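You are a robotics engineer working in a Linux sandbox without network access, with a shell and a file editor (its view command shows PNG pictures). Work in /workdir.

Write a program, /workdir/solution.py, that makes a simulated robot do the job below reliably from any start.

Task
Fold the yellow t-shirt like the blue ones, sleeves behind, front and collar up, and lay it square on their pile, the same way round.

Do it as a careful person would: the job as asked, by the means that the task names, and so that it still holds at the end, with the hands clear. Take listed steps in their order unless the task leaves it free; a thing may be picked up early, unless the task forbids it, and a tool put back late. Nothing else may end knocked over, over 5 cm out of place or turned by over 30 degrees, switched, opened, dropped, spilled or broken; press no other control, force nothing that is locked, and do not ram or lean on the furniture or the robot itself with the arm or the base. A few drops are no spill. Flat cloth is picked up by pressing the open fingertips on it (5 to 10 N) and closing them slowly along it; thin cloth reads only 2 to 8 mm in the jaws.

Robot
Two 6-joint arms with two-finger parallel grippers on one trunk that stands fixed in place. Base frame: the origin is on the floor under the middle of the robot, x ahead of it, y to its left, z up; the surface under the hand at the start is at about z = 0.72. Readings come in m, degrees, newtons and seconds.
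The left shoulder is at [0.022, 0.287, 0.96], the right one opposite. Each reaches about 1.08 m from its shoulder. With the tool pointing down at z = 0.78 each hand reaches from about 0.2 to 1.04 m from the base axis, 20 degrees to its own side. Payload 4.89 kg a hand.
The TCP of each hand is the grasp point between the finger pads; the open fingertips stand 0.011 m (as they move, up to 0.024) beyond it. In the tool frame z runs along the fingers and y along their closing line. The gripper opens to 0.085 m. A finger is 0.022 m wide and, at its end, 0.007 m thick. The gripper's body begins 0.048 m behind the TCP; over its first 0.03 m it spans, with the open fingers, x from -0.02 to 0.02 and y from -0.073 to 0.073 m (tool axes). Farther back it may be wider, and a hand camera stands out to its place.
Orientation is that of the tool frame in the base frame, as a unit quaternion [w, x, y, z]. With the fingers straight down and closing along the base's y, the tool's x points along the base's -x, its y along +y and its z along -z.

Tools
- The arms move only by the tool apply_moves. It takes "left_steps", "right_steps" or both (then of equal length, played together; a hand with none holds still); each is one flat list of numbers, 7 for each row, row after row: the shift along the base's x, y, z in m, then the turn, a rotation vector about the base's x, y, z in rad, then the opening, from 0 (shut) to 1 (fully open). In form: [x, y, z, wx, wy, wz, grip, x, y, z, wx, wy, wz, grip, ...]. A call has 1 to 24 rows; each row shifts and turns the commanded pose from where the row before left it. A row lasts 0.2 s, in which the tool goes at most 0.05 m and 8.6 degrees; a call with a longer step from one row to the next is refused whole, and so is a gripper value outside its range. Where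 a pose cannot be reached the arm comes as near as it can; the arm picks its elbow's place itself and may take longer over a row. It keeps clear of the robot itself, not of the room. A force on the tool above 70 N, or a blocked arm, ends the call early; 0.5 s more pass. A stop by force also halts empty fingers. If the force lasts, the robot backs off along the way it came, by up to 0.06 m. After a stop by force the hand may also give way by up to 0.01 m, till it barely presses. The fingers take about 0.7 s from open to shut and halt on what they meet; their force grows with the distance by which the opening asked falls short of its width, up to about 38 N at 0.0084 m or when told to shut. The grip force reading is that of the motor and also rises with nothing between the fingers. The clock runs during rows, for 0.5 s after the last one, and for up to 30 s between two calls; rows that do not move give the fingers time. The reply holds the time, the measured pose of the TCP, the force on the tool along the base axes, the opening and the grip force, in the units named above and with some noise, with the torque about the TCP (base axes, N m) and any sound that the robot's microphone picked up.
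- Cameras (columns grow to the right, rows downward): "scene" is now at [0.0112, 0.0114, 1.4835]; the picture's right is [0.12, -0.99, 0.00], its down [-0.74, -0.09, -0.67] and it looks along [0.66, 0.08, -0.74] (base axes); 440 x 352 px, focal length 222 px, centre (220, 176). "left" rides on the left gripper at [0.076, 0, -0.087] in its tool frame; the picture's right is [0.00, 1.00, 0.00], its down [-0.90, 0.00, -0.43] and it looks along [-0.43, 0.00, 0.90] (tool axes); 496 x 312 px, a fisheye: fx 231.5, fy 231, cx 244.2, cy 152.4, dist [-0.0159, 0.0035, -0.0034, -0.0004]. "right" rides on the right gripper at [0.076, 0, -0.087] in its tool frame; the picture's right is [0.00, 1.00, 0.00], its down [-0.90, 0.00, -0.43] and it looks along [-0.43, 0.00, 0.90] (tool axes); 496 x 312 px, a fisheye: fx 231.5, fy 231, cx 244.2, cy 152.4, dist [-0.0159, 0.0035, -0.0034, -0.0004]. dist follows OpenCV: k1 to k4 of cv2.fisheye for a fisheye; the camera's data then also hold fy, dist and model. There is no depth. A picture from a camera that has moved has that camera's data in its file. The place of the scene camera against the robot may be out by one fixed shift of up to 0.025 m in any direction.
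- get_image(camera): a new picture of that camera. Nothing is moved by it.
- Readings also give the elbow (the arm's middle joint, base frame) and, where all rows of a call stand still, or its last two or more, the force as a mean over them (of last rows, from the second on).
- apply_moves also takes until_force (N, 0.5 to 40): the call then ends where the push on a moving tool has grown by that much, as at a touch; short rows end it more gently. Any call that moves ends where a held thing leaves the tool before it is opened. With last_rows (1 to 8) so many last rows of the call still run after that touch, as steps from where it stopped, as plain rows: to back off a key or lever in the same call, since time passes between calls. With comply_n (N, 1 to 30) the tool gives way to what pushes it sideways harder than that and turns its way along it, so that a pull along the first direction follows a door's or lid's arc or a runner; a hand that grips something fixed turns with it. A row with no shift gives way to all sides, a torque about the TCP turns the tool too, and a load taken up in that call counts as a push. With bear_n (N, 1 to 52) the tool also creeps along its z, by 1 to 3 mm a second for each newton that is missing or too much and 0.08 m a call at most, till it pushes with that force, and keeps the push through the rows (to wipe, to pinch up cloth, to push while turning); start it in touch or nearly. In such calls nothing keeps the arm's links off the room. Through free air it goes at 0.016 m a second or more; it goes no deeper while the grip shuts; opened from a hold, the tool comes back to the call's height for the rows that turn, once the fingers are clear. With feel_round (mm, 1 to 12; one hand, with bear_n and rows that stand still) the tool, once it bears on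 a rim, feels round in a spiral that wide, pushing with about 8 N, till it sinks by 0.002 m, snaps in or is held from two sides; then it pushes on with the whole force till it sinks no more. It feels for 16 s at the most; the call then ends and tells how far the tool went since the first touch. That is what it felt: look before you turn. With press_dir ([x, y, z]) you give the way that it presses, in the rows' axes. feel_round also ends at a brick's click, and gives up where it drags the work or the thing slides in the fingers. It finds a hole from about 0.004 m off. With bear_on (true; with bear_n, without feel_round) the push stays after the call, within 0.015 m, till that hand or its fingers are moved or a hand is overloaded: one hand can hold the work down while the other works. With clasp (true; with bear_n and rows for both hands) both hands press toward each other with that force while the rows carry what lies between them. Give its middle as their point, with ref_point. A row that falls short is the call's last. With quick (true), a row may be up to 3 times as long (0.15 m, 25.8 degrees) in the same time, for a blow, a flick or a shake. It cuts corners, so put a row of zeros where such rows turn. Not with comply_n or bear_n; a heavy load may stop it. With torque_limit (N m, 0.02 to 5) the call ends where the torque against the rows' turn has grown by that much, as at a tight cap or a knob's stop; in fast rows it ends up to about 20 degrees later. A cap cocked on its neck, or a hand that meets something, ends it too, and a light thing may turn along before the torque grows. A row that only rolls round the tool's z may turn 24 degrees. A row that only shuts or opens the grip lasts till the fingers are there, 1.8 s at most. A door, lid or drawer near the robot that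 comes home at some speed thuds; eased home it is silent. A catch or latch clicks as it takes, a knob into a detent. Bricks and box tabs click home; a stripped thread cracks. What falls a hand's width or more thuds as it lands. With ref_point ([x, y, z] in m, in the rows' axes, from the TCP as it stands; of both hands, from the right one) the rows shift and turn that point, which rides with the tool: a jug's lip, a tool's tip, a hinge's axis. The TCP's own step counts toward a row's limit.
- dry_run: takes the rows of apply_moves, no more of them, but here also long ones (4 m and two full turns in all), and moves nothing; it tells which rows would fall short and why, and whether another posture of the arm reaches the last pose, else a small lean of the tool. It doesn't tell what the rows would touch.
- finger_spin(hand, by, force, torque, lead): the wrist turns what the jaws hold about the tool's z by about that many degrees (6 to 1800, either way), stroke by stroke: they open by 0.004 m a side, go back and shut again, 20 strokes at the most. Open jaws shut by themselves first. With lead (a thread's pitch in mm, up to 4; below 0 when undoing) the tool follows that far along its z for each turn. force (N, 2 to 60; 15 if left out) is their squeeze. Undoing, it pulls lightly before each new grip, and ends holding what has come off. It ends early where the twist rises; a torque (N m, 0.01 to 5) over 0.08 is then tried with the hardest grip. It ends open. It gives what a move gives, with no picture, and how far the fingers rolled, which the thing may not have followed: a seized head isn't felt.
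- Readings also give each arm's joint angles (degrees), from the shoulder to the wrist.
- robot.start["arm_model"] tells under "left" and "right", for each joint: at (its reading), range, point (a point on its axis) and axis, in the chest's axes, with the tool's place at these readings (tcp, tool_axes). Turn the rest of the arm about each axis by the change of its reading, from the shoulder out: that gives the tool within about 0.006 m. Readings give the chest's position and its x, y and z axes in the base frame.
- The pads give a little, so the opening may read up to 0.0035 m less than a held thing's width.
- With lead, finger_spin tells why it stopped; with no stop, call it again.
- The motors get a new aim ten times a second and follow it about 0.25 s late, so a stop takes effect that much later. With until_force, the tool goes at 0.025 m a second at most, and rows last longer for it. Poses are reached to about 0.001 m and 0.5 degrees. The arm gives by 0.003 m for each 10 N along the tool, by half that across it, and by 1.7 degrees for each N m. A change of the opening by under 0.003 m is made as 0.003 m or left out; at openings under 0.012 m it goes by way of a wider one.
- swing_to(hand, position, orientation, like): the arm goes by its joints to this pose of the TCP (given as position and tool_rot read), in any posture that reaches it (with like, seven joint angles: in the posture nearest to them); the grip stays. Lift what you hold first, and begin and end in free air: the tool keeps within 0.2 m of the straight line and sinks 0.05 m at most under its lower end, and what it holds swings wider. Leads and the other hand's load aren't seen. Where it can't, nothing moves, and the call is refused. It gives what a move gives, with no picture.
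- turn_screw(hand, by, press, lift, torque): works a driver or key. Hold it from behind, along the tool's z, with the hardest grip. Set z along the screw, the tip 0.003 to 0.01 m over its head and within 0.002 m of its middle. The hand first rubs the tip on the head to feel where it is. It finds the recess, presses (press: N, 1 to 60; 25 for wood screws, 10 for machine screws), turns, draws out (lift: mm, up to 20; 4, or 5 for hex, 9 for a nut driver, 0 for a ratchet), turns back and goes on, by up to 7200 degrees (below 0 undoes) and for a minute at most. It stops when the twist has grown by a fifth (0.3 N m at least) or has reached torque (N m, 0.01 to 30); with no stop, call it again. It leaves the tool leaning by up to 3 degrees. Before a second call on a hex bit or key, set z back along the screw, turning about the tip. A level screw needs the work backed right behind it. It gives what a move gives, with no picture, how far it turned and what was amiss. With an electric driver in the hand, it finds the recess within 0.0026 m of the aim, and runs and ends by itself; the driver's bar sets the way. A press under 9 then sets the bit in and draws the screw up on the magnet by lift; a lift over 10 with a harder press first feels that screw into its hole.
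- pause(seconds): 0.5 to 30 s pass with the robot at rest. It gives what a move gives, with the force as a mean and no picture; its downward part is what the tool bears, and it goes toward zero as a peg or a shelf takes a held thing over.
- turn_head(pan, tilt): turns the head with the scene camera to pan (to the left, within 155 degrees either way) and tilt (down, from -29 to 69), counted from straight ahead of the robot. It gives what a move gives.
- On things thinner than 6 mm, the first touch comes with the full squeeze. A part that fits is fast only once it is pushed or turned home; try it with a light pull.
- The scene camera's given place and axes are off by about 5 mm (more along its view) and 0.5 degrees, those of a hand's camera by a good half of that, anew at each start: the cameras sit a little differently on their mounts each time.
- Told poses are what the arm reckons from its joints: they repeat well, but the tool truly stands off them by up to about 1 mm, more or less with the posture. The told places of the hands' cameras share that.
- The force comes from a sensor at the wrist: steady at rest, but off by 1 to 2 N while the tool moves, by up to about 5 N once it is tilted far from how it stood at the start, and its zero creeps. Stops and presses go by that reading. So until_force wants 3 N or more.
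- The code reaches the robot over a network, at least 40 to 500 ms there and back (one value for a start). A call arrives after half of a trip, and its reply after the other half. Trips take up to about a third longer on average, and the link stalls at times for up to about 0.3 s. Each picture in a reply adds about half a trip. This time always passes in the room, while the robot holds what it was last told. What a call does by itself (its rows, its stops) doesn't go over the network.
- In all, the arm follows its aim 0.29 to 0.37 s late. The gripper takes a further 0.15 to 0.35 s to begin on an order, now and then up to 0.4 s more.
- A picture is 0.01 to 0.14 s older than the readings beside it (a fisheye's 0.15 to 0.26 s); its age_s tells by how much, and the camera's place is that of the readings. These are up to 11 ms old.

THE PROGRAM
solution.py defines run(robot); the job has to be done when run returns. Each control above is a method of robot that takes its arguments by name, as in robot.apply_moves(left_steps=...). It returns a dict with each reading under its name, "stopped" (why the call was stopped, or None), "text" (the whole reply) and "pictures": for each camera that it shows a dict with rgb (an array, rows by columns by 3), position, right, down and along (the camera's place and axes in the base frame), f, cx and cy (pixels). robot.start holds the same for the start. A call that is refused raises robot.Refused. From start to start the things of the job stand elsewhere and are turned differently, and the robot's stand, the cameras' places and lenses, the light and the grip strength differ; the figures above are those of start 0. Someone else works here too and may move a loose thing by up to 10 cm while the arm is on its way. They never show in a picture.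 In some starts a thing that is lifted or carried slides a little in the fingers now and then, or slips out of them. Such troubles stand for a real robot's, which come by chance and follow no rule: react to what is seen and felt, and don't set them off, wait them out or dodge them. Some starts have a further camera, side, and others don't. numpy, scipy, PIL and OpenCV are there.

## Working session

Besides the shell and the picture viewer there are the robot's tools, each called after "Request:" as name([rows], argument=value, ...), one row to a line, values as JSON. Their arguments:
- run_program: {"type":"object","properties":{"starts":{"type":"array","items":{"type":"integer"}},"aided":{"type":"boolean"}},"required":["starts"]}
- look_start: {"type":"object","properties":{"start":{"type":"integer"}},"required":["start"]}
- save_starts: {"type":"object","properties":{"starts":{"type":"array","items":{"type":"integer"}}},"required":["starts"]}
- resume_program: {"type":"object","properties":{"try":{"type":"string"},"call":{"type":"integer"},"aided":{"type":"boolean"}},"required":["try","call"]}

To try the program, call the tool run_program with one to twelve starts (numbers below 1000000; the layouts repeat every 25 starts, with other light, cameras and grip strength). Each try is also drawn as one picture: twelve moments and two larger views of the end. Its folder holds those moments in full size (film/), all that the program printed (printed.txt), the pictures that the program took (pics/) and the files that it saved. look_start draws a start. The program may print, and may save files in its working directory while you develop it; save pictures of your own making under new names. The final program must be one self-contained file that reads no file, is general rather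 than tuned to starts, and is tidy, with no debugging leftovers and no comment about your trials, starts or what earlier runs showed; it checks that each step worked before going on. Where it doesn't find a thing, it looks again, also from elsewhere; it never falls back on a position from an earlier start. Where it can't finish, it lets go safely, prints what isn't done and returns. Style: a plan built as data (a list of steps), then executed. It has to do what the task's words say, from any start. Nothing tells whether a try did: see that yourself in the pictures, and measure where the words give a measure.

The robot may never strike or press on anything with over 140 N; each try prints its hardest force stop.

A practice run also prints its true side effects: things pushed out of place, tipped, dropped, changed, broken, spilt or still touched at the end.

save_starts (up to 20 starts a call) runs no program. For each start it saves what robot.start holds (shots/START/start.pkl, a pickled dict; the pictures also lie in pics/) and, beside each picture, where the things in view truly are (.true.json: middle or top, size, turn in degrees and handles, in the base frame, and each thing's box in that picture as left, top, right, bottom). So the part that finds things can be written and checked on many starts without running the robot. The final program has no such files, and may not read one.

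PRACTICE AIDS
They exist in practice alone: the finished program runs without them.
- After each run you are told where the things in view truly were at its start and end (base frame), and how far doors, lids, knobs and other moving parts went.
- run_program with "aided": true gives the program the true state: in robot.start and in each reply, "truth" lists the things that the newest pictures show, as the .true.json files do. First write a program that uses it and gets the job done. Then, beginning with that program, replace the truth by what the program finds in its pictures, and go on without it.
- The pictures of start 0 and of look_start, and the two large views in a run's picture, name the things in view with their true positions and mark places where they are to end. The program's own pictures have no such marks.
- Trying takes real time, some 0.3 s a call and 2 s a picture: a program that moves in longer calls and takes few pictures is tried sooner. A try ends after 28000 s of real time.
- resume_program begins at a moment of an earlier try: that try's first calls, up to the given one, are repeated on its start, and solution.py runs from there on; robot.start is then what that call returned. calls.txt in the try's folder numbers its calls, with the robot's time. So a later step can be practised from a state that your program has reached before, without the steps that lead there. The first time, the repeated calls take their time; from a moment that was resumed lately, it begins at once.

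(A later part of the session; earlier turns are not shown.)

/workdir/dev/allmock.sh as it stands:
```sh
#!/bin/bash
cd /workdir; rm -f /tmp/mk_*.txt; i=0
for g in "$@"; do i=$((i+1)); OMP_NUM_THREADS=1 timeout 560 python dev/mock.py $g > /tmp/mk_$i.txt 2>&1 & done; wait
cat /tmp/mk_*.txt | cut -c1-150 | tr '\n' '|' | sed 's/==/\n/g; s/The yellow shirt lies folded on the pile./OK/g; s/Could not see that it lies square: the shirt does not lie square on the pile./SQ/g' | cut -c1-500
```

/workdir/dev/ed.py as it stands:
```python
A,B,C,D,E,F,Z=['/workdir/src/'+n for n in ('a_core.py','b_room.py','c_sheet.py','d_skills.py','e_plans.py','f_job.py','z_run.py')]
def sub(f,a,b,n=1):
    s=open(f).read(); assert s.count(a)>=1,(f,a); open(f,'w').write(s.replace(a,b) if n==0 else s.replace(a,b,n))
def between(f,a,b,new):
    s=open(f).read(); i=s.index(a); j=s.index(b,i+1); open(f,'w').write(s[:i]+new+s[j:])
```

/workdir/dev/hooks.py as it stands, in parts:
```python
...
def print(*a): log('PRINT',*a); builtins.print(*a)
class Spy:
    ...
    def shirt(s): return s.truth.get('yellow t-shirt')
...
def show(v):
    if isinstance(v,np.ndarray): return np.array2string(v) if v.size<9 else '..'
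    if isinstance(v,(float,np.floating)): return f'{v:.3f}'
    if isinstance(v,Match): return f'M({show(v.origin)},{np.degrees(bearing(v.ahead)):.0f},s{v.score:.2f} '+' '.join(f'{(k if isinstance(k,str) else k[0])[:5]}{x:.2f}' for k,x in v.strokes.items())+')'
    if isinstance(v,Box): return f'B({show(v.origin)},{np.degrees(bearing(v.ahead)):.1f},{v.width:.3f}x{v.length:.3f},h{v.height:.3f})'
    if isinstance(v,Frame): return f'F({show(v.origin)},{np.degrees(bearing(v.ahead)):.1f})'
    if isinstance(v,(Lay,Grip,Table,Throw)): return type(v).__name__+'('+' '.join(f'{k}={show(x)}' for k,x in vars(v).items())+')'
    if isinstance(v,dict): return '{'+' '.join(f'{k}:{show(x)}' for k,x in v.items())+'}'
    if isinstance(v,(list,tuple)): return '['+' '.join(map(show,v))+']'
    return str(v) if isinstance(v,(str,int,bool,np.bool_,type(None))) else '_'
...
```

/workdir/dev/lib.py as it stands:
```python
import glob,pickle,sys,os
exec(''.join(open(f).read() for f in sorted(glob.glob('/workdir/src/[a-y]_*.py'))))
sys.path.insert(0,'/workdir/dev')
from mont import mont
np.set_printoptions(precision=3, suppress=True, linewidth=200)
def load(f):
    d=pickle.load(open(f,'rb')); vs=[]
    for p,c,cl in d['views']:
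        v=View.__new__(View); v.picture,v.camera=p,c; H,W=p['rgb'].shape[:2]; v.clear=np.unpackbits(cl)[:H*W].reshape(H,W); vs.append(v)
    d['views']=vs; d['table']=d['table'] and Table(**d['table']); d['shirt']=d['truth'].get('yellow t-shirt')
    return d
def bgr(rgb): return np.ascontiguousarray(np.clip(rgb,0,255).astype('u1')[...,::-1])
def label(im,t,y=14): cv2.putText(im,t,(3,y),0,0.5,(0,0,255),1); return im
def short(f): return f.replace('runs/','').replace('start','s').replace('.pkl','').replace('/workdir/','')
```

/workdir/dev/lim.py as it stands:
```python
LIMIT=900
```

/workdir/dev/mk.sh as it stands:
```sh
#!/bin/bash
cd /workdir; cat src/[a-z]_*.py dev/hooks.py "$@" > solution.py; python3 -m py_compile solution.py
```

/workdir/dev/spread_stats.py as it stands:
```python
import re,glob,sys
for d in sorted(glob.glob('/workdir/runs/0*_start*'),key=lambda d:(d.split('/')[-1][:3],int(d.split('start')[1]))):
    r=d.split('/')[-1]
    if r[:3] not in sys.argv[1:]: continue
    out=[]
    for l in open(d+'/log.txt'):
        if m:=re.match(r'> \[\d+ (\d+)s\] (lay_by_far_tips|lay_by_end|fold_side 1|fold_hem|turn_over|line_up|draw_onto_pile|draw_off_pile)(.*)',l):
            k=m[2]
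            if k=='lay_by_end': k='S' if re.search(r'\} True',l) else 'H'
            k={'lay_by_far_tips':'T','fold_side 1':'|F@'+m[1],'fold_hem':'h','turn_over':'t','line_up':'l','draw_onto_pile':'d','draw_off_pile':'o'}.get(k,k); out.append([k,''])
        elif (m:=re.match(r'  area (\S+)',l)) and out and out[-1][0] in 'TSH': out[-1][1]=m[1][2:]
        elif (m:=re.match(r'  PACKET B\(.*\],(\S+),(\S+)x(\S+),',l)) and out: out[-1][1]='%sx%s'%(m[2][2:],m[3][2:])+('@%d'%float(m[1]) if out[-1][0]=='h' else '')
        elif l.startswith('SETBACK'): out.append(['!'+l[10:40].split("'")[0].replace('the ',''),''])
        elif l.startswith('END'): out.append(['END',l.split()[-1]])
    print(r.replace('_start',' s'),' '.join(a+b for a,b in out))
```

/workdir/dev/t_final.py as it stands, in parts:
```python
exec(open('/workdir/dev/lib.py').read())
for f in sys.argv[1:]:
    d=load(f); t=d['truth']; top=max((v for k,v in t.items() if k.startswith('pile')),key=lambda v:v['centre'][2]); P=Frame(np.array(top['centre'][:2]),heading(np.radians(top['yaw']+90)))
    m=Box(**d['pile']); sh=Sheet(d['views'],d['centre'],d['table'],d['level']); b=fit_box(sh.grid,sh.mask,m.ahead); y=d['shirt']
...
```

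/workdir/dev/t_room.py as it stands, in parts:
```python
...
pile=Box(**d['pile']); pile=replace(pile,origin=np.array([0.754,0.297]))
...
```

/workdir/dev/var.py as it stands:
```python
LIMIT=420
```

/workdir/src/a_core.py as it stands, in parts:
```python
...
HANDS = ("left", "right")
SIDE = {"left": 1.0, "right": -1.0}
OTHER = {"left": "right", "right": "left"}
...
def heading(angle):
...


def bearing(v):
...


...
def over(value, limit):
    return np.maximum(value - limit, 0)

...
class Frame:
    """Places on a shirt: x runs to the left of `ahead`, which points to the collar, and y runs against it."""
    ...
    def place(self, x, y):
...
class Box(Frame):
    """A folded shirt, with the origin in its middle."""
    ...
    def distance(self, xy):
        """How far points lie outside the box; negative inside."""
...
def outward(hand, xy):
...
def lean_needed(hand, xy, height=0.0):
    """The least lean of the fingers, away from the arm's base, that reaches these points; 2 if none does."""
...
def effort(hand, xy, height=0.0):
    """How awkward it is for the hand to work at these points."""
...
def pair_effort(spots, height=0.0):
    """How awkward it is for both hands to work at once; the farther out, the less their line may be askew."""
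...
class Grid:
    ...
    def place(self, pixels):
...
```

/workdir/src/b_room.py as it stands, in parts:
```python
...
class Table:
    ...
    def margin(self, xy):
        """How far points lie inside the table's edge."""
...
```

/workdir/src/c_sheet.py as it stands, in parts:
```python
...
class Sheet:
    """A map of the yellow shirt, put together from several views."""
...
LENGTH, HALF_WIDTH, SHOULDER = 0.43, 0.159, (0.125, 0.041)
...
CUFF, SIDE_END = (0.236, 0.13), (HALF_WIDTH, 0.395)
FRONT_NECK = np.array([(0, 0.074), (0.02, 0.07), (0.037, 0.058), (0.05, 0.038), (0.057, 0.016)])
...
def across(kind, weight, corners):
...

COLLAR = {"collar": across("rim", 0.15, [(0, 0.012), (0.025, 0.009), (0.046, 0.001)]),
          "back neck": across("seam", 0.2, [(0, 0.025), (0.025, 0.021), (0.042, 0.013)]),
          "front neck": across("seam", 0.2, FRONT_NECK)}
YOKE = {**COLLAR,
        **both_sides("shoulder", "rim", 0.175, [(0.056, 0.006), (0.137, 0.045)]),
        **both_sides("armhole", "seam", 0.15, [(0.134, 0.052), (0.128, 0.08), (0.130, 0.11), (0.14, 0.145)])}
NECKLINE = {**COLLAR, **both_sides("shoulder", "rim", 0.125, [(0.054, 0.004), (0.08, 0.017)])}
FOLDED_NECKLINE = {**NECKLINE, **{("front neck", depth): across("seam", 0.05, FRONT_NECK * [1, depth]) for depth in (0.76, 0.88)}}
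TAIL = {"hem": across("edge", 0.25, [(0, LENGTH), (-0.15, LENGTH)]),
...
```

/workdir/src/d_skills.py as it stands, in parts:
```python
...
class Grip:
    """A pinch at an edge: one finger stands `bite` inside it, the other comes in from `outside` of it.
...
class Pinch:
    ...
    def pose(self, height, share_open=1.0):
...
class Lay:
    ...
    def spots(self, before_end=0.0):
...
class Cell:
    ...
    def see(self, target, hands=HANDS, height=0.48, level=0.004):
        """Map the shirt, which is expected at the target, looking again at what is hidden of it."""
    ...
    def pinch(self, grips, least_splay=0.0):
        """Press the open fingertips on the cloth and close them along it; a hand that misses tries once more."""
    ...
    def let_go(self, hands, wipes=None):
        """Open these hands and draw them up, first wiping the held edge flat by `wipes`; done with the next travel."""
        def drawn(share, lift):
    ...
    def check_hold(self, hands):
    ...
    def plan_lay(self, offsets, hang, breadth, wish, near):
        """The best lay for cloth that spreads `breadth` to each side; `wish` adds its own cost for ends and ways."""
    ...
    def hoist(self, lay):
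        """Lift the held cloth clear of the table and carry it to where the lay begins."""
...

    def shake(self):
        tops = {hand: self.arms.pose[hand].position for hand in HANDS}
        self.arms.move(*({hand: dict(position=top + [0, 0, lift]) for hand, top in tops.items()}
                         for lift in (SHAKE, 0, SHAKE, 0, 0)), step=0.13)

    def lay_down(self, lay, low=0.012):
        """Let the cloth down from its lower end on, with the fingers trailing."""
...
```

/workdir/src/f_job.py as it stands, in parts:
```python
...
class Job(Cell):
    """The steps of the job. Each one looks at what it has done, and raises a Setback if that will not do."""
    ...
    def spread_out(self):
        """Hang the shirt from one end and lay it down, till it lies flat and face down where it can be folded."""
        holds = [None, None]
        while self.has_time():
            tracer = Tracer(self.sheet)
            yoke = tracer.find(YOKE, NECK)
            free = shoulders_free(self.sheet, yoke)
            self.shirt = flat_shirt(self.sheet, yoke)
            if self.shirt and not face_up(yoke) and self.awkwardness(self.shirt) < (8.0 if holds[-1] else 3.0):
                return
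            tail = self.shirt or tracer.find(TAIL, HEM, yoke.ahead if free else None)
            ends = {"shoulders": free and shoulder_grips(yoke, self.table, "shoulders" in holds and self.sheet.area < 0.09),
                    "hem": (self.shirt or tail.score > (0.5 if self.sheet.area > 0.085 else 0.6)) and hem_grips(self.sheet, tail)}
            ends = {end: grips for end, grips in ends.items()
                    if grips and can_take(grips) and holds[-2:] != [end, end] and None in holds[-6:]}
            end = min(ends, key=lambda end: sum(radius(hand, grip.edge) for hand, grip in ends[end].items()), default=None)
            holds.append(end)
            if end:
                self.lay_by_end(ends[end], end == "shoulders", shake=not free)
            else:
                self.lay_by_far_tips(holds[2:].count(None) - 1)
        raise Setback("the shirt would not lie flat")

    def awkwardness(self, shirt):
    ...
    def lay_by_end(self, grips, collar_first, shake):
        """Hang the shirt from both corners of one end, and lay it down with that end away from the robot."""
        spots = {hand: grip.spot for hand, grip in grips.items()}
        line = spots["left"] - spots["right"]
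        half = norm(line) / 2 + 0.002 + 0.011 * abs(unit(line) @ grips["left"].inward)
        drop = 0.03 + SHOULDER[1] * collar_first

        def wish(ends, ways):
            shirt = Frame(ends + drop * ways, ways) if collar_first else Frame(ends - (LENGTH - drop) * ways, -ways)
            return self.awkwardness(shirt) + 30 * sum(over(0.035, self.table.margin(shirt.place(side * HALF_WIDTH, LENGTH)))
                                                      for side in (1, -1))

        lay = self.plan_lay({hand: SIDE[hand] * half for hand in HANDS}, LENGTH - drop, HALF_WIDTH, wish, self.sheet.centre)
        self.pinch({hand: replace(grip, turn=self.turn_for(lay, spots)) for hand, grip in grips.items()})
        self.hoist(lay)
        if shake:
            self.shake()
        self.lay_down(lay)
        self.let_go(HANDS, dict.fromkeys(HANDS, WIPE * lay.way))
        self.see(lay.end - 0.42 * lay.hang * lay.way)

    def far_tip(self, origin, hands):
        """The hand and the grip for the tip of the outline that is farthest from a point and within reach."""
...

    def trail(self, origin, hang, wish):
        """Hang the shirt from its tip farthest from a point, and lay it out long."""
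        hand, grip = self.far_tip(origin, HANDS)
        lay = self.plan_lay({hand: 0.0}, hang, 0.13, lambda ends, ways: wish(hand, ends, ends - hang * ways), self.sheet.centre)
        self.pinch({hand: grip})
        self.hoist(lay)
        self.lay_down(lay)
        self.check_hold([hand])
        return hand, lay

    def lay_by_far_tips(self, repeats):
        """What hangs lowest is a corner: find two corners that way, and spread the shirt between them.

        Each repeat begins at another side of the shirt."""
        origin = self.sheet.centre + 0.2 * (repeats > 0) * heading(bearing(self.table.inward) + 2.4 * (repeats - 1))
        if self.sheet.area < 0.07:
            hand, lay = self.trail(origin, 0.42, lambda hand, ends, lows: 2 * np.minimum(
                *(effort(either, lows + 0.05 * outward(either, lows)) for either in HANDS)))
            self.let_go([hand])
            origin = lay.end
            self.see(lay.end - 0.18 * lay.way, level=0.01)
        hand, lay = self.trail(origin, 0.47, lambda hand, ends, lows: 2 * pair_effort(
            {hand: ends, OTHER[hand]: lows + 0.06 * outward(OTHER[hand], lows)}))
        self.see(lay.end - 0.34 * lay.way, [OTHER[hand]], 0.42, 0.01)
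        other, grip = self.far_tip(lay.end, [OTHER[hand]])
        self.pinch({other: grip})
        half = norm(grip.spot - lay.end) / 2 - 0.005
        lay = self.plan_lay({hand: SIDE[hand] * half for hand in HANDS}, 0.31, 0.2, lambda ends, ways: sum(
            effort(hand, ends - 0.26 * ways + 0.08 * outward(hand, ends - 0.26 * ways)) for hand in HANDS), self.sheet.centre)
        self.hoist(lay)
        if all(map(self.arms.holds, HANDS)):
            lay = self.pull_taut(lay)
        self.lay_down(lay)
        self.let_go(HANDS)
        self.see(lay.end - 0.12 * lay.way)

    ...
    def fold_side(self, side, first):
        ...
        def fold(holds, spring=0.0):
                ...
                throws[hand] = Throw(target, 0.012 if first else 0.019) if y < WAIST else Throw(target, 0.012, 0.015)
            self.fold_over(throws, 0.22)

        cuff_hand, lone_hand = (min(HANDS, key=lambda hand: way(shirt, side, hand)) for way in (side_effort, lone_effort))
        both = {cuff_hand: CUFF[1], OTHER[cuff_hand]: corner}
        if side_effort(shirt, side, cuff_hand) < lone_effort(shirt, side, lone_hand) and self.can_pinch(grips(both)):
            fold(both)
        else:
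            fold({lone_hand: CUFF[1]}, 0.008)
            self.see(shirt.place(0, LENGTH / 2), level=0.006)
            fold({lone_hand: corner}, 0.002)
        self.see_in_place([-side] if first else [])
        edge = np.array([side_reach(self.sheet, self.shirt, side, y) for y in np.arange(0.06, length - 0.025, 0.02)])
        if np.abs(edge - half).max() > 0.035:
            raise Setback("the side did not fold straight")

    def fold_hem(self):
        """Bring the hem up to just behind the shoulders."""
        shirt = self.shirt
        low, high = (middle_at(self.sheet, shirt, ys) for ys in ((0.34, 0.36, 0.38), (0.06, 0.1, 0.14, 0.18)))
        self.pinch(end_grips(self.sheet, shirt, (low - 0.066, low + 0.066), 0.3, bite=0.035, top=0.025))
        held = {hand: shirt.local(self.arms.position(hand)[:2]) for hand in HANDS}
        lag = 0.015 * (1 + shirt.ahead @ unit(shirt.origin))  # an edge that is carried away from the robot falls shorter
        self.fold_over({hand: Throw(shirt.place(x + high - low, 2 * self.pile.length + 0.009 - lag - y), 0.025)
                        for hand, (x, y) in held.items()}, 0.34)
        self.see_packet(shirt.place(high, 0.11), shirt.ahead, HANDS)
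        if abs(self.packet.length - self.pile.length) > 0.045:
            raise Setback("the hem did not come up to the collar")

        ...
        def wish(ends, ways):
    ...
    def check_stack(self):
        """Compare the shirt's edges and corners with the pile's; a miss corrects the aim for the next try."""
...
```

View /workdir/pics/a.png

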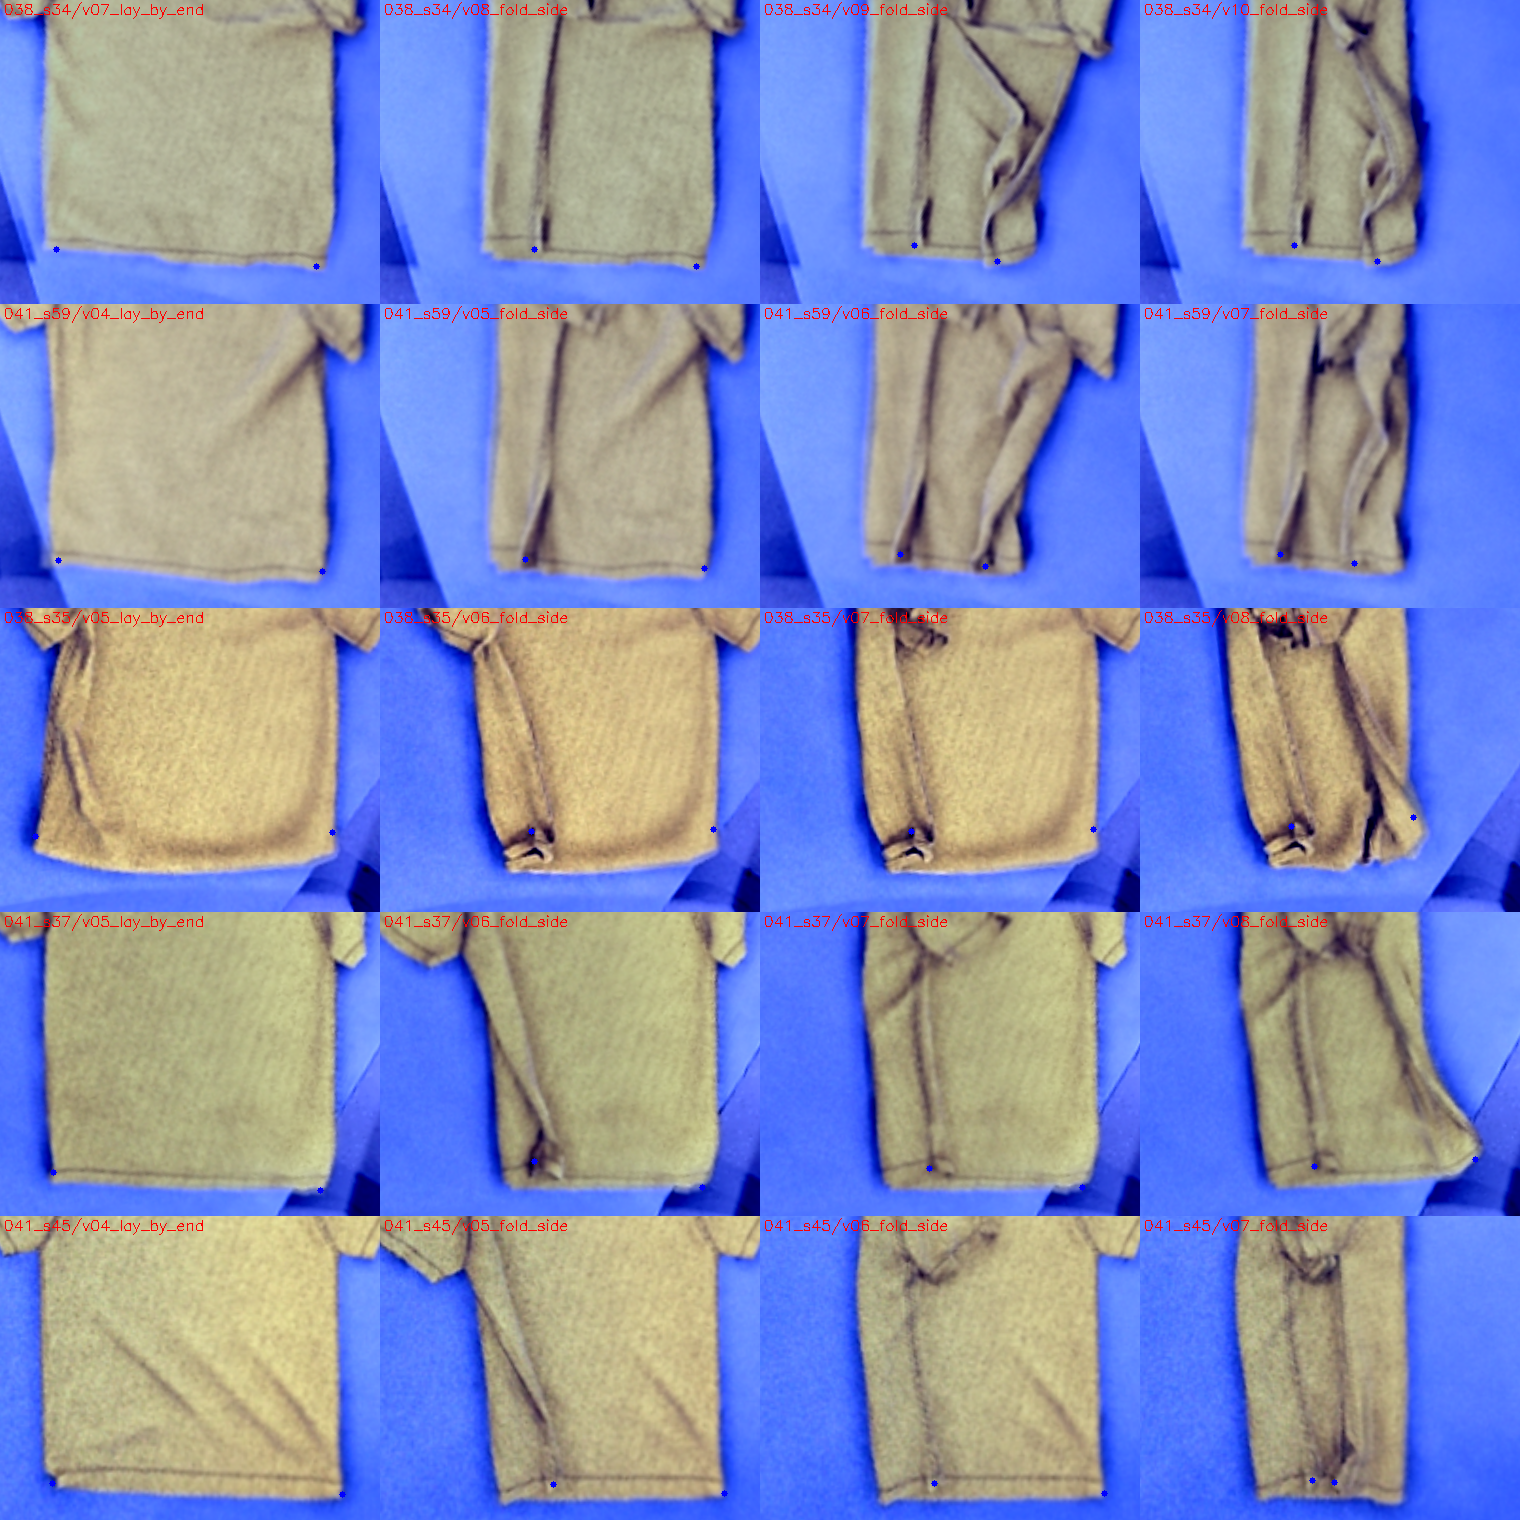

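```bash
cd /workdir && python3 dev/t_final.py $(ls runs/042_*/v*check_stack.pkl) | sed 's/np.int64//g' | cut -c1-250; python3 dev/t_acc.py $(ls runs/042_*/v*check_stack.pkl) | cut -c1-220
```

```text
042_s66/v pile [1 1] -0.5 0.188 0.230 h0.033 | box [5 2] -3.5 0.191 0.236 ext x [-93. 105.] y [-124.  128.] | true mid [ 9 13] neck [   1 -114] hem ((46), (-81), 5) ((-59), (-39), 3) top 33
042_s71/v pile [-1  0] -0.0 0.188 0.230 h0.030 | box [-4 -2] -0.7 0.191 0.215 ext x [-104.  100.] y [-118.  107.] | true mid [-4  4] neck [ -12 -106] hem ((37), (-96), 6) ((-54), (-93), 12) top 34
042_s82/v pile [  7 -10] 1.0 0.192 0.229 h0.036 | box [ 2 -7] -2.3 0.190 0.218 ext x [-96.  97.] y [-121.  105.] | true mid [8 7] neck [  -2 -109] hem ((65), (-80), 14) ((-72), (-43), 14) top 34
042_s84/v pile [-2 -1] -0.3 0.190 0.230 h0.033 | box [-4  3] -4.0 0.198 0.244 ext x [-110.   94.] y [-126.  130.] | true mid [ 0 19] neck [   2 -118] hem ((50), (-68), 1) ((-64), (-43), 4) top 35
042_s86/v pile [3 4] 0.1 0.188 0.231 h0.039 | box [1 8] 1.1 0.192 0.218 ext x [-97. 100.] y [-115.  118.] | true mid [ 6 16] neck [   5 -103] hem ((51), (-85), 5) ((-53), (-71), 6) top 35
042_s66/v14_ch crease 0.006 fill 0.904 out 0.005 blue 7 []
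042_s71/v10_ch crease 0.000 fill 0.936 out 0.010 blue 0 []
042_s82/v12_ch crease 0.000 fill 0.943 out 0.007 blue 23 []
042_s84/v13_ch crease 0.000 fill 0.907 out 0.004 blue 0 ['its size is off']
042_s86/v15_ch crease 0.000 fill 0.895 out 0.003 blue 0 []
```

View /workdir/pics/a.png

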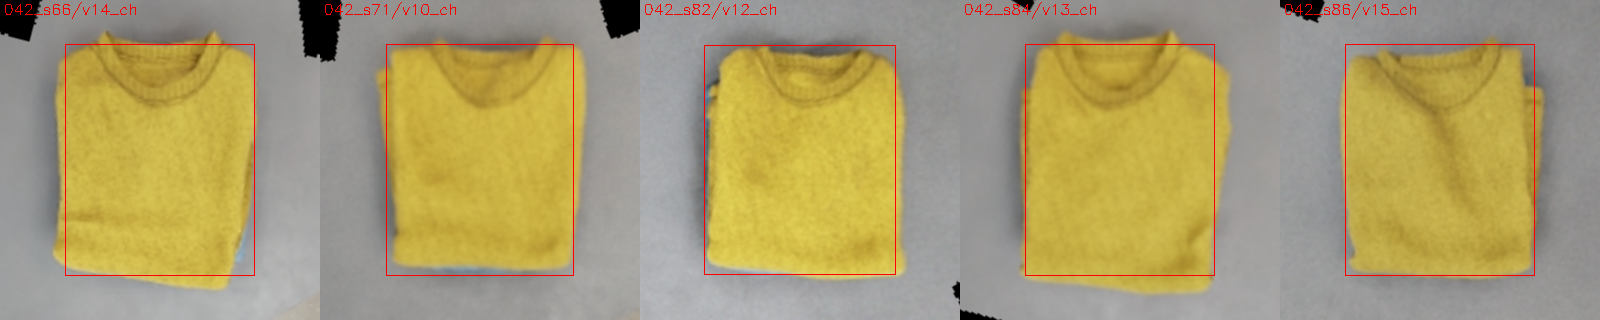

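```bash
cd /workdir && for r in 038 041 042; do python3 dev/spread_stats.py $r; done | grep -oE "^0[0-9]+ s[0-9]+|h[0-9]+x[0-9]+@-?[0-9]+ t[0-9]+x[0-9]+( l[0-9x]*)*( d[0-9x]+)?" | tr '\n' ' ' | sed 's/0[34][0-9] s/\n&/g' | grep h; echo; python3 - <<'EOF'
import glob,pickle,numpy as np
f=sorted(glob.glob('/workdir/runs/042_start66/v*check_stack.pkl'))[0]
d=pickle.load(open(f,'rb'))
for k,v in d['truth'].items(): print(k,v)
EOF
```

```text
038 s26 h173x225@172 t189x245 l243x191 d193x299 
038 s27 h178x220@-175 t184x232 l182x234 d187x240 
038 s28 h176x208@178 t179x220 l179x216 d193x224 
038 s29 h178x232@-176 t183x239 l183x240 d190x237 
038 s30 h168x221@-173 t180x235 l184x233 d192x237 
038 s31 h183x213@6 t196x239 l201x232 d199x231 
038 s32 h179x222@-12 t185x223 l185x222 d196x228 
038 s33 h178x216@-177 t190x223 l190x222 d190x222 
038 s34 h179x225@25 t180x247 l 
038 s35 h190x219@-10 t201x241 l201x240 d210x239 
038 s36 h162x217@159 t180x215 l180x215 d183x221 
038 s42 h176x214@-177 t184x224 l188x220 d192x231 
041 s38 h168x218@-179 t185x234 l181x235 d189x242 
041 s41 h167x217@-158 t173x220 l175x224 d181x232 
041 s44 h187x218@-178 t187x230 l192x230 d201x238 
041 s45 h174x218@173 t186x222 l186x223 d189x233 
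041 s46 h185x213@-178 t193x228 l196x224 d200x237 
041 s47 h174x225@-178 t180x237 l184x234 h169x221@-177 t180x241 l 
041 s49 h177x214@-176 t184x231 l186x225 d193x236 
041 s50 h174x224@176 t186x240 l193x236 d198x242 
041 s59 h161x223@24 t175x243 l 
041 s61 h175x205@157 t189x218 l194x219 d198x232 
042 s57 h170x224@155 t203x238 l 
042 s59 h178x224@28 t191x240 l h174x219@-160 t185x232 l 
042 s60 h185x236@163 t189x252 l h184x226@167 t185x236 l 
042 s62 h182x216@-10 t180x233 l 
042 s66 h172x229@-158 t183x240 l184x242 d191x250 
042 s71 h174x214@-178 t176x221 l179x218 d191x226 
042 s82 h180x216@-7 t184x232 l186x227 d190x225 
042 s84 h184x229@-155 t188x248 l192x249 d198x257 
042 s85 h183x223@-15 t192x242 l 
042 s86 h177x209@-8 t184x239 l188x230 d192x232 
042 s87 h171x217@165 t185x227 l h186x219@174 t188x239 l 

yellow t-shirt {'name': 'yellow t-shirt', 'centre': [0.147, -0.823, 0.774], 'corners': [[0.085, -0.955, 0.775], [0.261, -0.904, 0.772], [0.202, -0.715, 0.78], [0.049, -0.741, 0.778]], 'top_z': 0.795, 'own_corners': [[0.207, -0.904, 0.767], [0.095, -0.891, 0.765], [0.157, -0.892, 0.769], [0.15, -0.845, 0.766]], 'lies_open': 0.29, 'neck': [0.173, -0.948, 0.763]}
pile0.75 {'name': 'folded blue t-shirt', 'centre': [0.142, -0.838, 0.751], 'size': [0.189, 0.229, 0.021], 'yaw': -165.0, 'tilt': 0, 'foot_top_z': [0.741, 0.762]}
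pile0.73 {'name': 'folded blue t-shirt', 'centre': [0.147, -0.831, 0.73], 'size': [0.189, 0.229, 0.021], 'yaw': -167.0, 'tilt': 0, 'foot_top_z': [0.718, 0.742]}
```

```bash
cd /workdir && cat > /tmp/e4.py <<'EOF'
exec(open('/workdir/dev/ed.py').read())
sub(F,'''            fold({lone_hand: CUFF[1]}, 0.008)
            self.see(shirt.place(0, LENGTH / 2), level=0.006)
            fold({lone_hand: corner}, 0.002)
''','''            fold({lone_hand: min(corner, 0.375)}, 0.002)
            self.see(shirt.place(0, LENGTH / 2), level=0.006)
            fold({lone_hand: CUFF[1]}, 0.008)
''')
sub(C,'''COLLAR = {"collar"''','''def front_necks(weight, depths):
    """The front of the neckline, which lies deeper or shallower as the cloth is drawn."""
    return {("front neck", depth): across("seam", weight, FRONT_NECK * [1, depth]) for depth in depths}


COLLAR = {"collar"''')
sub(C,'''          "front neck": across("seam", 0.2, FRONT_NECK)}
YOKE = {**COLLAR,
''','''          **front_necks(0.2, [1.0])}
YOKE = {**COLLAR, **front_necks(0.0, [0.76, 0.88, 1.12]),
''')
sub(C,'''**{("front neck", depth): across("seam", 0.05, FRONT_NECK * [1, depth]) for depth in (0.76, 0.88)}}''','''**front_necks(0.05, [0.76, 0.88])}''')
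sub(F,'''            return self.awkwardness(shirt) + 30 * sum(over(0.035, self.table.margin(shirt.place(side * HALF_WIDTH, LENGTH)))
                                                      for side in (1, -1))
''','''            return self.awkwardness(shirt) + 30 * sum(over(spare, self.table.margin(shirt.place(side * x, y))) for side in (1, -1)
                                                      for x, y, spare in ((HALF_WIDTH, LENGTH, 0.03), (*CUFF, 0.01)))
''')
sub(F,'2 * self.pile.length + 0.009 - lag - y','2 * self.pile.length + 0.004 - lag - y')
between(F,'    def trail(self','        self.see(lay.end - 0.34','''    def trail(self, origin, hang, wish, shake):
        """Hang the shirt from its tip farthest from a point, and lay it out long."""
        hand, grip = self.far_tip(origin, HANDS)
        lay = self.plan_lay({hand: 0.0}, hang, 0.13, lambda ends, ways: wish(hand, ends, ends - hang * ways), self.sheet.centre)
        self.pinch({hand: grip})
        self.hoist(lay)
        if shake:
            self.shake([hand])
        self.lay_down(lay)
        self.check_hold([hand])
        return hand, lay

    def lay_by_far_tips(self, repeats):
        """What hangs lowest is a corner: find two corners that way, and spread the shirt between them.

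        A repeat begins at one of the near tips, which hung free the last time, and shakes the shirt out."""
        centre = self.sheet.centre
        origin = centre + 0.3 * (repeats > 0) * heading(bearing(centre) + 0.5 * np.sin(2.4 * (repeats - 1)))
        if self.sheet.area < 0.07:
            hand, lay = self.trail(origin, 0.42, lambda hand, ends, lows: 2 * np.minimum(
                *(effort(either, lows + 0.05 * outward(either, lows)) for either in HANDS)), repeats > 0)
            self.let_go([hand])
            origin = lay.end
            self.see(lay.end - 0.18 * lay.way, level=0.01)
        hand, lay = self.trail(origin, 0.47, lambda hand, ends, lows: 2 * pair_effort(
            {hand: ends, OTHER[hand]: lows + 0.06 * outward(OTHER[hand], lows)}), repeats > 0)
''')
sub(F,'            self.shake()\n','            self.shake(HANDS)\n')
sub(D,'''    def shake(self):
        tops = {hand: self.arms.pose[hand].position for hand in HANDS}''','''    def shake(self, hands):
        tops = {hand: self.arms.pose[hand].position for hand in hands}''')
EOF
python3 /tmp/e4.py && sed -i 's/(k if isinstance(k,str) else k\[0\])\[:5\]/(k if isinstance(k,str) else k[0])[:3]/' dev/hooks.py && dev/mk.sh dev/lim.py && dev/allmock.sh "12 3" "10 11" "7 21" "9 16" | sed 's/ *NEAR[^|]*|//g'; cat > dev/t_lay.py <<'EOF'
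exec(open('/workdir/dev/lib.py').read())
for run in sys.argv[1:]:
    d=load(sorted(glob.glob(f'runs/{run}/v*lay_by_end.pkl'))[0])
    job=Job.__new__(Job); job.table=d['table']; job.pile=Box(**d['pile']); job.sheet=Sheet(d['views'],d['centre'],d['table'])
    class Stop(Exception): pass
    def turn_for(lay,spots): raise Stop(lay)
    job.turn_for=turn_for
    for first,w in ((True,0.125),(False,0.133)):
        try: job.lay_by_end({h:Grip(np.array([0.6,SIDE[h]*w]),np.array([1.,0])) for h in HANDS},first,False)
        except Stop as e: lay=e.args[0]
        drop=0.03+SHOULDER[1]*first
        s=Frame(lay.end+drop*lay.way,lay.way) if first else Frame(lay.end-(LENGTH-drop)*lay.way,-lay.way)
        print(run,'S' if first else 'H',lay.end,'%.0f'%np.degrees(bearing(lay.way)),'run %.2f cost %.1f awk %.1f'%(lay.run/lay.hang,lay.cost,job.awkwardness(s)),
          'hem %.3f cuff %.3f'%tuple(min(job.table.margin(s.place(k*x,y)) for k in (1,-1)) for x,y in ((HALF_WIDTH,LENGTH),CUFF)),
          'pile %.3f'%min(job.pile.distance(s.place(k*x,y)) for k in (1,-1) for x,y in ((HALF_WIDTH,LENGTH),CUFF,SHOULDER,(.05,0),(0,LENGTH))),
          'lean %.2f'%max(lean_needed(h,p) for h,p in lay.spots().items()),
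          'two/lone',[['%.1f'%min(way(s,k,h) for h in HANDS) for way in (side_effort,lone_effort)] for k in (1,-1)])
EOF
python3 dev/t_lay.py 042_start57 042_start60 042_start87 042_start84 042_start66 042_start86 042_start71 041_start53 041_start47 041_start45
```

```text
 start 12|SQ|OK|t 300 calls 138|cpu 16|
 start 3|SQ|SQ|OK|t 309 calls 146|cpu 18|
 start 10|SQ|OK|t 262 calls 123|cpu 14|
 start 11|SQ|OK|t 272 calls 127|cpu 16|
 start 7|SQ|OK|t 252 calls 117|cpu 15|
 start 21|SQ|OK|t 247 calls 112|cpu 14|
 start 9|SQ|OK|t 268 calls 120|cpu 14|
 start 16|SQ|  NEAR 228.59999999999724 right [ 0.157 -0.706  
042_start57 S [0.787 0.288] -18 run 1.12 cost 6.1 awk 5.2 hem 0.028 cuff 0.097 pile -0.013 lean 0.01 two/lone [['36.4', '1.5'], ['0.5', '1.5']]
042_start57 H [0.787 0.338] -12 run 1.00 cost 6.7 awk 5.4 hem 0.232 cuff 0.023 pile 0.013 lean 0.14 two/lone [['0.5', '1.5'], ['42.8', '1.5']]
042_start60 S [0.812 0.312] -18 run 1.12 cost 7.7 awk 6.0 hem 0.014 cuff 0.084 pile 0.009 lean 0.14 two/lone [['40.7', '1.5'], ['3.7', '1.5']]
042_start60 H [0.812 0.338] -18 run 1.00 cost 10.0 awk 8.4 hem 0.211 cuff 0.005 pile 0.010 lean 0.18 two/lone [['1.0', '1.5'], ['44.7', '1.5']]
042_start87 S [0.838 0.288] -18 run 1.12 cost 6.6 awk 5.0 hem 0.010 cuff 0.079 pile 0.021 lean 0.16 two/lone [['40.6', '1.5'], ['3.7', '1.5']]
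042_start87 H [0.838 0.312] -18 run 1.12 cost 9.2 awk 7.7 hem 0.206 cuff -0.000 pile 0.019 lean 0.19 two/lone [['1.2', '1.5'], ['44.6', '1.5']]
042_start84 S [ 0.887 -0.163] 30 run 1.12 cost 5.1 awk 4.4 hem 0.016 cuff 0.019 pile 0.548 lean 0.01 two/lone [['0.5', '1.5'], ['40.7', '1.5']]
042_start84 H [ 0.887 -0.238] 18 run 1.12 cost 7.1 awk 5.4 hem 0.038 cuff -0.018 pile 0.479 lean 0.17 two/lone [['44.3', '1.5'], ['0.6', '1.5']]
042_start66 S [ 0.887 -0.163] 30 run 1.12 cost 5.0 awk 4.2 hem 0.014 cuff 0.016 pile 0.502 lean 0.01 two/lone [['0.5', '1.5'], ['40.7', '1.5']]
042_start66 H [ 0.887 -0.238] 18 run 1.12 cost 7.3 awk 5.5 hem 0.045 cuff -0.020 pile 0.431 lean 0.17 two/lone [['44.3', '1.5'], ['0.6', '1.5']]
042_start86 S [0.963 0.088] 0 run 1.12 cost 6.8 awk 5.8 hem 0.022 cuff 0.322 pile -0.035 lean 0.31 two/lone [['0.1', '1.5'], ['0.4', '1.5']]
042_start86 H [0.963 0.113] -24 run 1.12 cost 8.1 awk 6.2 hem 0.280 cuff 0.039 pile 0.052 lean 0.29 two/lone [['0.5', '1.6'], ['46.7', '2.2']]
042_start71 S [ 0.963 -0.013] 0 run 1.12 cost 1.8 awk 1.0 hem 0.022 cuff 0.220 pile 0.328 lean 0.19 two/lone [['0.2', '1.5'], ['0.2', '1.5']]
042_start71 H [ 0.963 -0.013] 0 run 1.12 cost 7.0 awk 5.9 hem 0.297 cuff 0.111 pile 0.284 lean 0.18 two/lone [['0.7', '1.6'], ['0.5', '1.6']]
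041_start53 S [0.963 0.062] 0 run 1.12 cost 3.0 awk 2.3 hem 0.025 cuff 0.325 pile 0.041 lean 0.26 two/lone [['0.1', '1.5'], ['0.4', '1.5']]
041_start53 H [0.963 0.013] 0 run 1.12 cost 6.9 awk 5.8 hem 0.331 cuff 0.114 pile 0.094 lean 0.18 two/lone [['0.5', '1.6'], ['0.7', '1.6']]
041_start47 S [ 0.938 -0.013] 0 run 1.12 cost 0.8 awk 0.7 hem 0.044 cuff 0.344 pile 0.103 lean 0.10 two/lone [['0.2', '1.5'], ['0.1', '1.5']]
041_start47 H [ 0.938 -0.013] 0 run 1.12 cost 3.6 awk 3.1 hem 0.320 cuff 0.133 pile 0.147 lean 0.09 two/lone [['0.2', '1.5'], ['0.3', '1.5']]
041_start45 S [ 0.912 -0.013] 0 run 1.12 cost 0.8 awk 0.4 hem 0.023 cuff 0.226 pile 0.279 lean 0.01 two/lone [['0.1', '1.5'], ['0.0', '1.5']]
041_start45 H [ 0.938 -0.013] 0 run 1.12 cost 3.2 awk 2.8 hem 0.302 cuff 0.137 pile 0.254 lean 0.09 two/lone [['0.2', '1.5'], ['0.3', '1.5']]
```

```bash
cd /workdir && sed -i 's/(8.0 if holds\[-1\] else 3.0)/(10.5 if holds[-1] else 3.0)/' src/f_job.py && dev/mk.sh dev/var.py && cp -r src bak/src_043
```

```text
(no output)
```

Request:
run_program(starts=[78,57,84,60,62,66,86,87,59,85,53,91], aided=true)

```text
start 78: the program ran to its end; ended at 421 s after 189 calls; force stops 0; side effects: child tee is still touched; picture: runs/043_start78/film.png
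truly, at the start (base frame, m): yellow t-shirt middle [0.8, -0.09, 0.745], its own corners (two of the hem, then the upper outer ends) [[0.735, -0.106, 0.722], [0.805, -0.114, 0.747], [0.761, -0.016, 0.721], [0.797, -0.17, 0.721]], the middle of its top edge [0.853, -0.003, 0.721], 21% lying open; folded blue t-shirt middle [0.873, -0.352, 0.751], turned -59.0 degrees; folded blue t-shirt middle [0.868, -0.353, 0.73], turned -62.0 degrees
truly, at the end (base frame, m): yellow t-shirt middle [0.556, 0.087, 0.983], its own corners (two of the hem, then the upper outer ends) [[0.572, -0.162, 1.073], [0.584, 0.027, 0.914], [0.57, 0.336, 1.073], [0.545, -0.009, 0.785]], the middle of its top edge [0.55, 0.225, 0.874], 19% lying open
Could not see that it lies square: the shirt does not lie square on the pile.
Could not line it up beside the pile: the folded shirt would not slide into line.
time limit
t 421 calls 189

start 57: the program ran to its end; ended at 421 s after 202 calls; force stops 0; side effects: child tee is still touched; picture: runs/043_start57/film.png
truly, at the start (base frame, m): yellow t-shirt middle [0.507, 0.344, 0.745], its own corners (two of the hem, then the upper outer ends) [[0.468, 0.29, 0.722], [0.527, 0.328, 0.747], [0.43, 0.375, 0.721], [0.556, 0.28, 0.721]], the middle of its top edge [0.493, 0.444, 0.721], 20% lying open
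truly, at the end (base frame, m): yellow t-shirt middle [0.893, 0.449, 0.731], its own corners (two of the hem, then the upper outer ends) [[0.935, 0.551, 0.73], [1.015, 0.485, 0.73], [0.849, 0.457, 0.733], [0.943, 0.466, 0.726]], the middle of its top edge [0.959, 0.528, 0.727], 26% lying open; folded blue t-shirt middle [0.898, 0.142, 0.73], turned -32.0 degrees; folded blue t-shirt middle [0.916, 0.126, 0.751], turned -31.0 degrees
Could not see that it lies square: the shirt is not folded neatly: its collar does not show in the middle.
Could not see that it lies square: the shirt is not folded neatly: something sticks out.
Could not see that it lies square: the shirt does not lie square on the pile.
Could not see that it lies square: the shirt does not lie square on the pile.
time limit
t 421 calls 202

start 84: the program ran to its end; ended at 308 s after 130 calls; force stops 0; side effects: none; picture: runs/043_start84/film.png
truly, at the start (base frame, m): yellow t-shirt middle [0.36, -0.562, 0.745], its own corners (two of the hem, then the upper outer ends) [[0.313, -0.514, 0.722], [0.341, -0.578, 0.747], [0.403, -0.491, 0.721], [0.289, -0.599, 0.721]], the middle of its top edge [0.461, -0.564, 0.721], 21% lying open
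truly, at the end (base frame, m): yellow t-shirt middle [0.138, -0.87, 0.774], its own corners (two of the hem, then the upper outer ends) [[0.21, -0.942, 0.766], [0.144, -0.966, 0.775], [0.155, -0.903, 0.785], [0.174, -0.902, 0.767]], the middle of its top edge [0.199, -0.973, 0.763], 28% lying open; folded blue t-shirt middle [0.146, -0.876, 0.751], turned -149.0 degrees; folded blue t-shirt middle [0.147, -0.875, 0.73], turned -151.0 degrees
The yellow shirt lies folded on the pile.
t 308 calls 130

start 60: the program ran to its end; ended at 423 s after 175 calls; force stops 0; side effects: none; picture: runs/043_start60/film.png
truly, at the start (base frame, m): yellow t-shirt middle [0.612, 0.397, 0.745], its own corners (two of the hem, then the upper outer ends) [[0.573, 0.342, 0.722], [0.631, 0.381, 0.747], [0.534, 0.427, 0.721], [0.661, 0.334, 0.721]], the middle of its top edge [0.595, 0.497, 0.721], 21% lying open
truly, at the end (base frame, m): yellow t-shirt middle [0.669, 0.364, 0.729], its own corners (two of the hem, then the upper outer ends) [[0.468, 0.408, 0.741], [0.483, 0.45, 0.75], [0.717, 0.309, 0.733], [0.746, 0.288, 0.747]], the middle of its top edge [0.858, 0.297, 0.722], 50% lying open
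time limit
t 422 calls 175

start 62: the program ran to its end; ended at 420 s after 168 calls; force stops 0; side effects: tee pile was pushed out of place; child tee is still touched; picture: runs/043_start62/film.png
truly, at the start (base frame, m): yellow t-shirt middle [0.491, 0.451, 0.745], its own corners (two of the hem, then the upper outer ends) [[0.466, 0.389, 0.722], [0.513, 0.44, 0.747], [0.408, 0.462, 0.721], [0.553, 0.402, 0.721]], the middle of its top edge [0.451, 0.545, 0.721], 21% lying open; folded blue t-shirt middle [0.756, 0.297, 0.751], turned -61.0 degrees
truly, at the end (base frame, m): yellow t-shirt middle [0.732, 0.429, 0.726], its own corners (two of the hem, then the upper outer ends) [[0.754, 0.647, 0.727], [0.655, 0.448, 0.722], [0.852, 0.181, 0.733], [0.533, 0.53, 0.728]], the middle of its top edge [0.65, 0.305, 0.736], 59% lying open; folded blue t-shirt middle [0.881, 0.053, 0.73], turned -65.0 degrees; folded blue t-shirt middle [0.889, 0.05, 0.751], turned -64.0 degrees
time limit
t 420 calls 168

start 66: the program ran to its end; ended at 423 s after 177 calls; force stops 0; side effects: child tee is still touched; picture: runs/043_start66/film.png
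truly, at the start (base frame, m): yellow t-shirt middle [0.429, -0.513, 0.745], its own corners (two of the hem, then the upper outer ends) [[0.366, -0.49, 0.722], [0.419, -0.536, 0.747], [0.437, -0.43, 0.721], [0.382, -0.577, 0.721]], the middle of its top edge [0.521, -0.471, 0.721], 21% lying open
truly, at the end (base frame, m): yellow t-shirt middle [0.766, -0.247, 0.726], its own corners (two of the hem, then the upper outer ends) [[0.672, -0.487, 0.722], [0.56, -0.24, 0.721], [0.727, -0.032, 0.721], [0.932, -0.362, 0.721]], the middle of its top edge [0.917, -0.141, 0.722], 88% lying open
Could not see that it lies square: the shirt does not lie square on the pile.
Could not line it up beside the pile: the shirt is not folded neatly: its size is off.
time limit
t 423 calls 177

start 86: the program ran to its end; ended at 423 s after 157 calls; force stops 0; side effects: none; picture: runs/043_start86/film.png
truly, at the start (base frame, m): yellow t-shirt middle [0.74, 0.071, 0.745], its own corners (two of the hem, then the upper outer ends) [[0.673, 0.082, 0.722], [0.734, 0.047, 0.747], [0.732, 0.154, 0.721], [0.705, -0.001, 0.721]], the middle of its top edge [0.822, 0.129, 0.721], 20% lying open
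truly, at the end (base frame, m): yellow t-shirt middle [0.801, 0.206, 0.727], its own corners (two of the hem, then the upper outer ends) [[0.975, 0.126, 0.726], [0.984, 0.098, 0.733], [0.718, 0.267, 0.748], [0.828, 0.393, 0.737]], the middle of its top edge [0.609, 0.27, 0.724], 60% lying open
Could not line it up beside the pile: the shirt is not folded neatly: something sticks out.
time limit
t 422 calls 157

start 87: the program ran to its end; ended at 420 s after 187 calls; force stops 0; side effects: tee pile was pushed out of place; child tee is still touched; picture: runs/043_start87/film.png
truly, at the start (base frame, m): yellow t-shirt middle [0.491, 0.451, 0.745], its own corners (two of the hem, then the upper outer ends) [[0.466, 0.389, 0.722], [0.513, 0.44, 0.747], [0.408, 0.462, 0.721], [0.553, 0.402, 0.721]], the middle of its top edge [0.451, 0.545, 0.721], 21% lying open; folded blue t-shirt middle [0.756, 0.297, 0.751], turned -61.0 degrees; folded blue t-shirt middle [0.752, 0.299, 0.73], turned -64.0 degrees
truly, at the end (base frame, m): yellow t-shirt middle [0.662, 0.399, 0.733], its own corners (two of the hem, then the upper outer ends) [[0.688, 0.665, 0.741], [0.638, 0.393, 0.748], [0.608, 0.242, 0.721], [0.754, 0.399, 0.721]], the middle of its top edge [0.702, 0.253, 0.727], 46% lying open
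Could not see that it lies square: the shirt is not folded neatly: something sticks out, it is not square.
Could not line it up beside the pile: the shirt is not folded neatly: something sticks out, it is not square.
time limit
t 420 calls 187

start 59: the program ran to its end; ended at 395 s after 156 calls; force stops 0; side effects: none; picture: runs/043_start59/film.png
truly, at the start (base frame, m): yellow t-shirt middle [0.36, -0.562, 0.745], its own corners (two of the hem, then the upper outer ends) [[0.313, -0.514, 0.722], [0.341, -0.578, 0.747], [0.403, -0.491, 0.721], [0.289, -0.599, 0.721]], the middle of its top edge [0.461, -0.564, 0.721], 21% lying open
truly, at the end (base frame, m): yellow t-shirt middle [0.138, -0.865, 0.774], its own corners (two of the hem, then the upper outer ends) [[0.219, -0.933, 0.773], [0.146, -0.96, 0.771], [0.178, -0.87, 0.775], [0.174, -0.889, 0.766]], the middle of its top edge [0.192, -0.973, 0.763], 29% lying open; folded blue t-shirt middle [0.147, -0.877, 0.751], turned -149.0 degrees; folded blue t-shirt middle [0.147, -0.875, 0.73], turned -151.0 degrees
The yellow shirt lies folded on the pile.
t 394 calls 156

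start 85: the program ran to its end; ended at 280 s after 107 calls; force stops 0; side effects: none; picture: runs/043_start85/film.png
truly, at the start (base frame, m): yellow t-shirt middle [0.611, 0.397, 0.745], its own corners (two of the hem, then the upper outer ends) [[0.573, 0.342, 0.722], [0.631, 0.381, 0.747], [0.534, 0.427, 0.721], [0.661, 0.334, 0.721]], the middle of its top edge [0.595, 0.497, 0.721], 21% lying open
truly, at the end (base frame, m): yellow t-shirt middle [0.875, 0.097, 0.774], its own corners (two of the hem, then the upper outer ends) [[0.932, 0.192, 0.771], [0.966, 0.132, 0.773], [0.883, 0.099, 0.777], [0.891, 0.153, 0.777]], the middle of its top edge [0.976, 0.151, 0.765], 27% lying open; folded blue t-shirt middle [0.885, 0.102, 0.751], turned -50.0 degrees; folded blue t-shirt middle [0.879, 0.105, 0.73], turned -52.0 degrees
The yellow shirt lies folded on the pile.
t 280 calls 107

start 53: the program ran to its end; ended at 421 s after 171 calls; force stops 0; side effects: child tee is still touched; picture: runs/043_start53/film.png
truly, at the start (base frame, m): yellow t-shirt middle [0.8, -0.09, 0.745], its own corners (two of the hem, then the upper outer ends) [[0.735, -0.106, 0.722], [0.805, -0.114, 0.747], [0.761, -0.016, 0.721], [0.797, -0.17, 0.721]], the middle of its top edge [0.853, -0.003, 0.721], 21% lying open; folded blue t-shirt middle [0.873, -0.352, 0.751], turned -59.0 degrees; folded blue t-shirt middle [0.868, -0.353, 0.73], turned -62.0 degrees
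truly, at the end (base frame, m): yellow t-shirt middle [0.676, 0.013, 0.733], its own corners (two of the hem, then the upper outer ends) [[0.562, 0.034, 0.724], [0.573, -0.014, 0.733], [0.641, 0.007, 0.73], [0.655, 0.003, 0.738]], the middle of its top edge [0.575, 0.012, 0.722], 26% lying open; folded blue t-shirt middle [0.868, -0.353, 0.73], turned -62.0 degrees; folded blue t-shirt middle [0.873, -0.352, 0.751], turned -59.0 degrees
Could not see that it lies square: the shirt does not lie square on the pile.
Could not line it up beside the pile: the shirt is not folded neatly: something sticks out.
time limit
t 420 calls 171

start 91: the program ran to its end; ended at 282 s after 118 calls; force stops 0; side effects: none; picture: runs/043_start91/film.png
truly, at the start (base frame, m): yellow t-shirt middle [0.429, -0.513, 0.745], its own corners (two of the hem, then the upper outer ends) [[0.366, -0.49, 0.722], [0.419, -0.536, 0.747], [0.437, -0.43, 0.721], [0.382, -0.577, 0.721]], the middle of its top edge [0.521, -0.471, 0.721], 21% lying open
truly, at the end (base frame, m): yellow t-shirt middle [0.144, -0.822, 0.775], its own corners (two of the hem, then the upper outer ends) [[0.219, -0.901, 0.768], [0.126, -0.915, 0.771], [0.143, -0.854, 0.777], [0.157, -0.815, 0.766]], the middle of its top edge [0.172, -0.929, 0.767], 27% lying open; folded blue t-shirt middle [0.142, -0.838, 0.751], turned -165.0 degrees; folded blue t-shirt middle [0.147, -0.831, 0.73], turned -167.0 degrees
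Could not see that it lies square: the shirt does not lie square on the pile.
The yellow shirt lies folded on the pile.
t 282 calls 118
```

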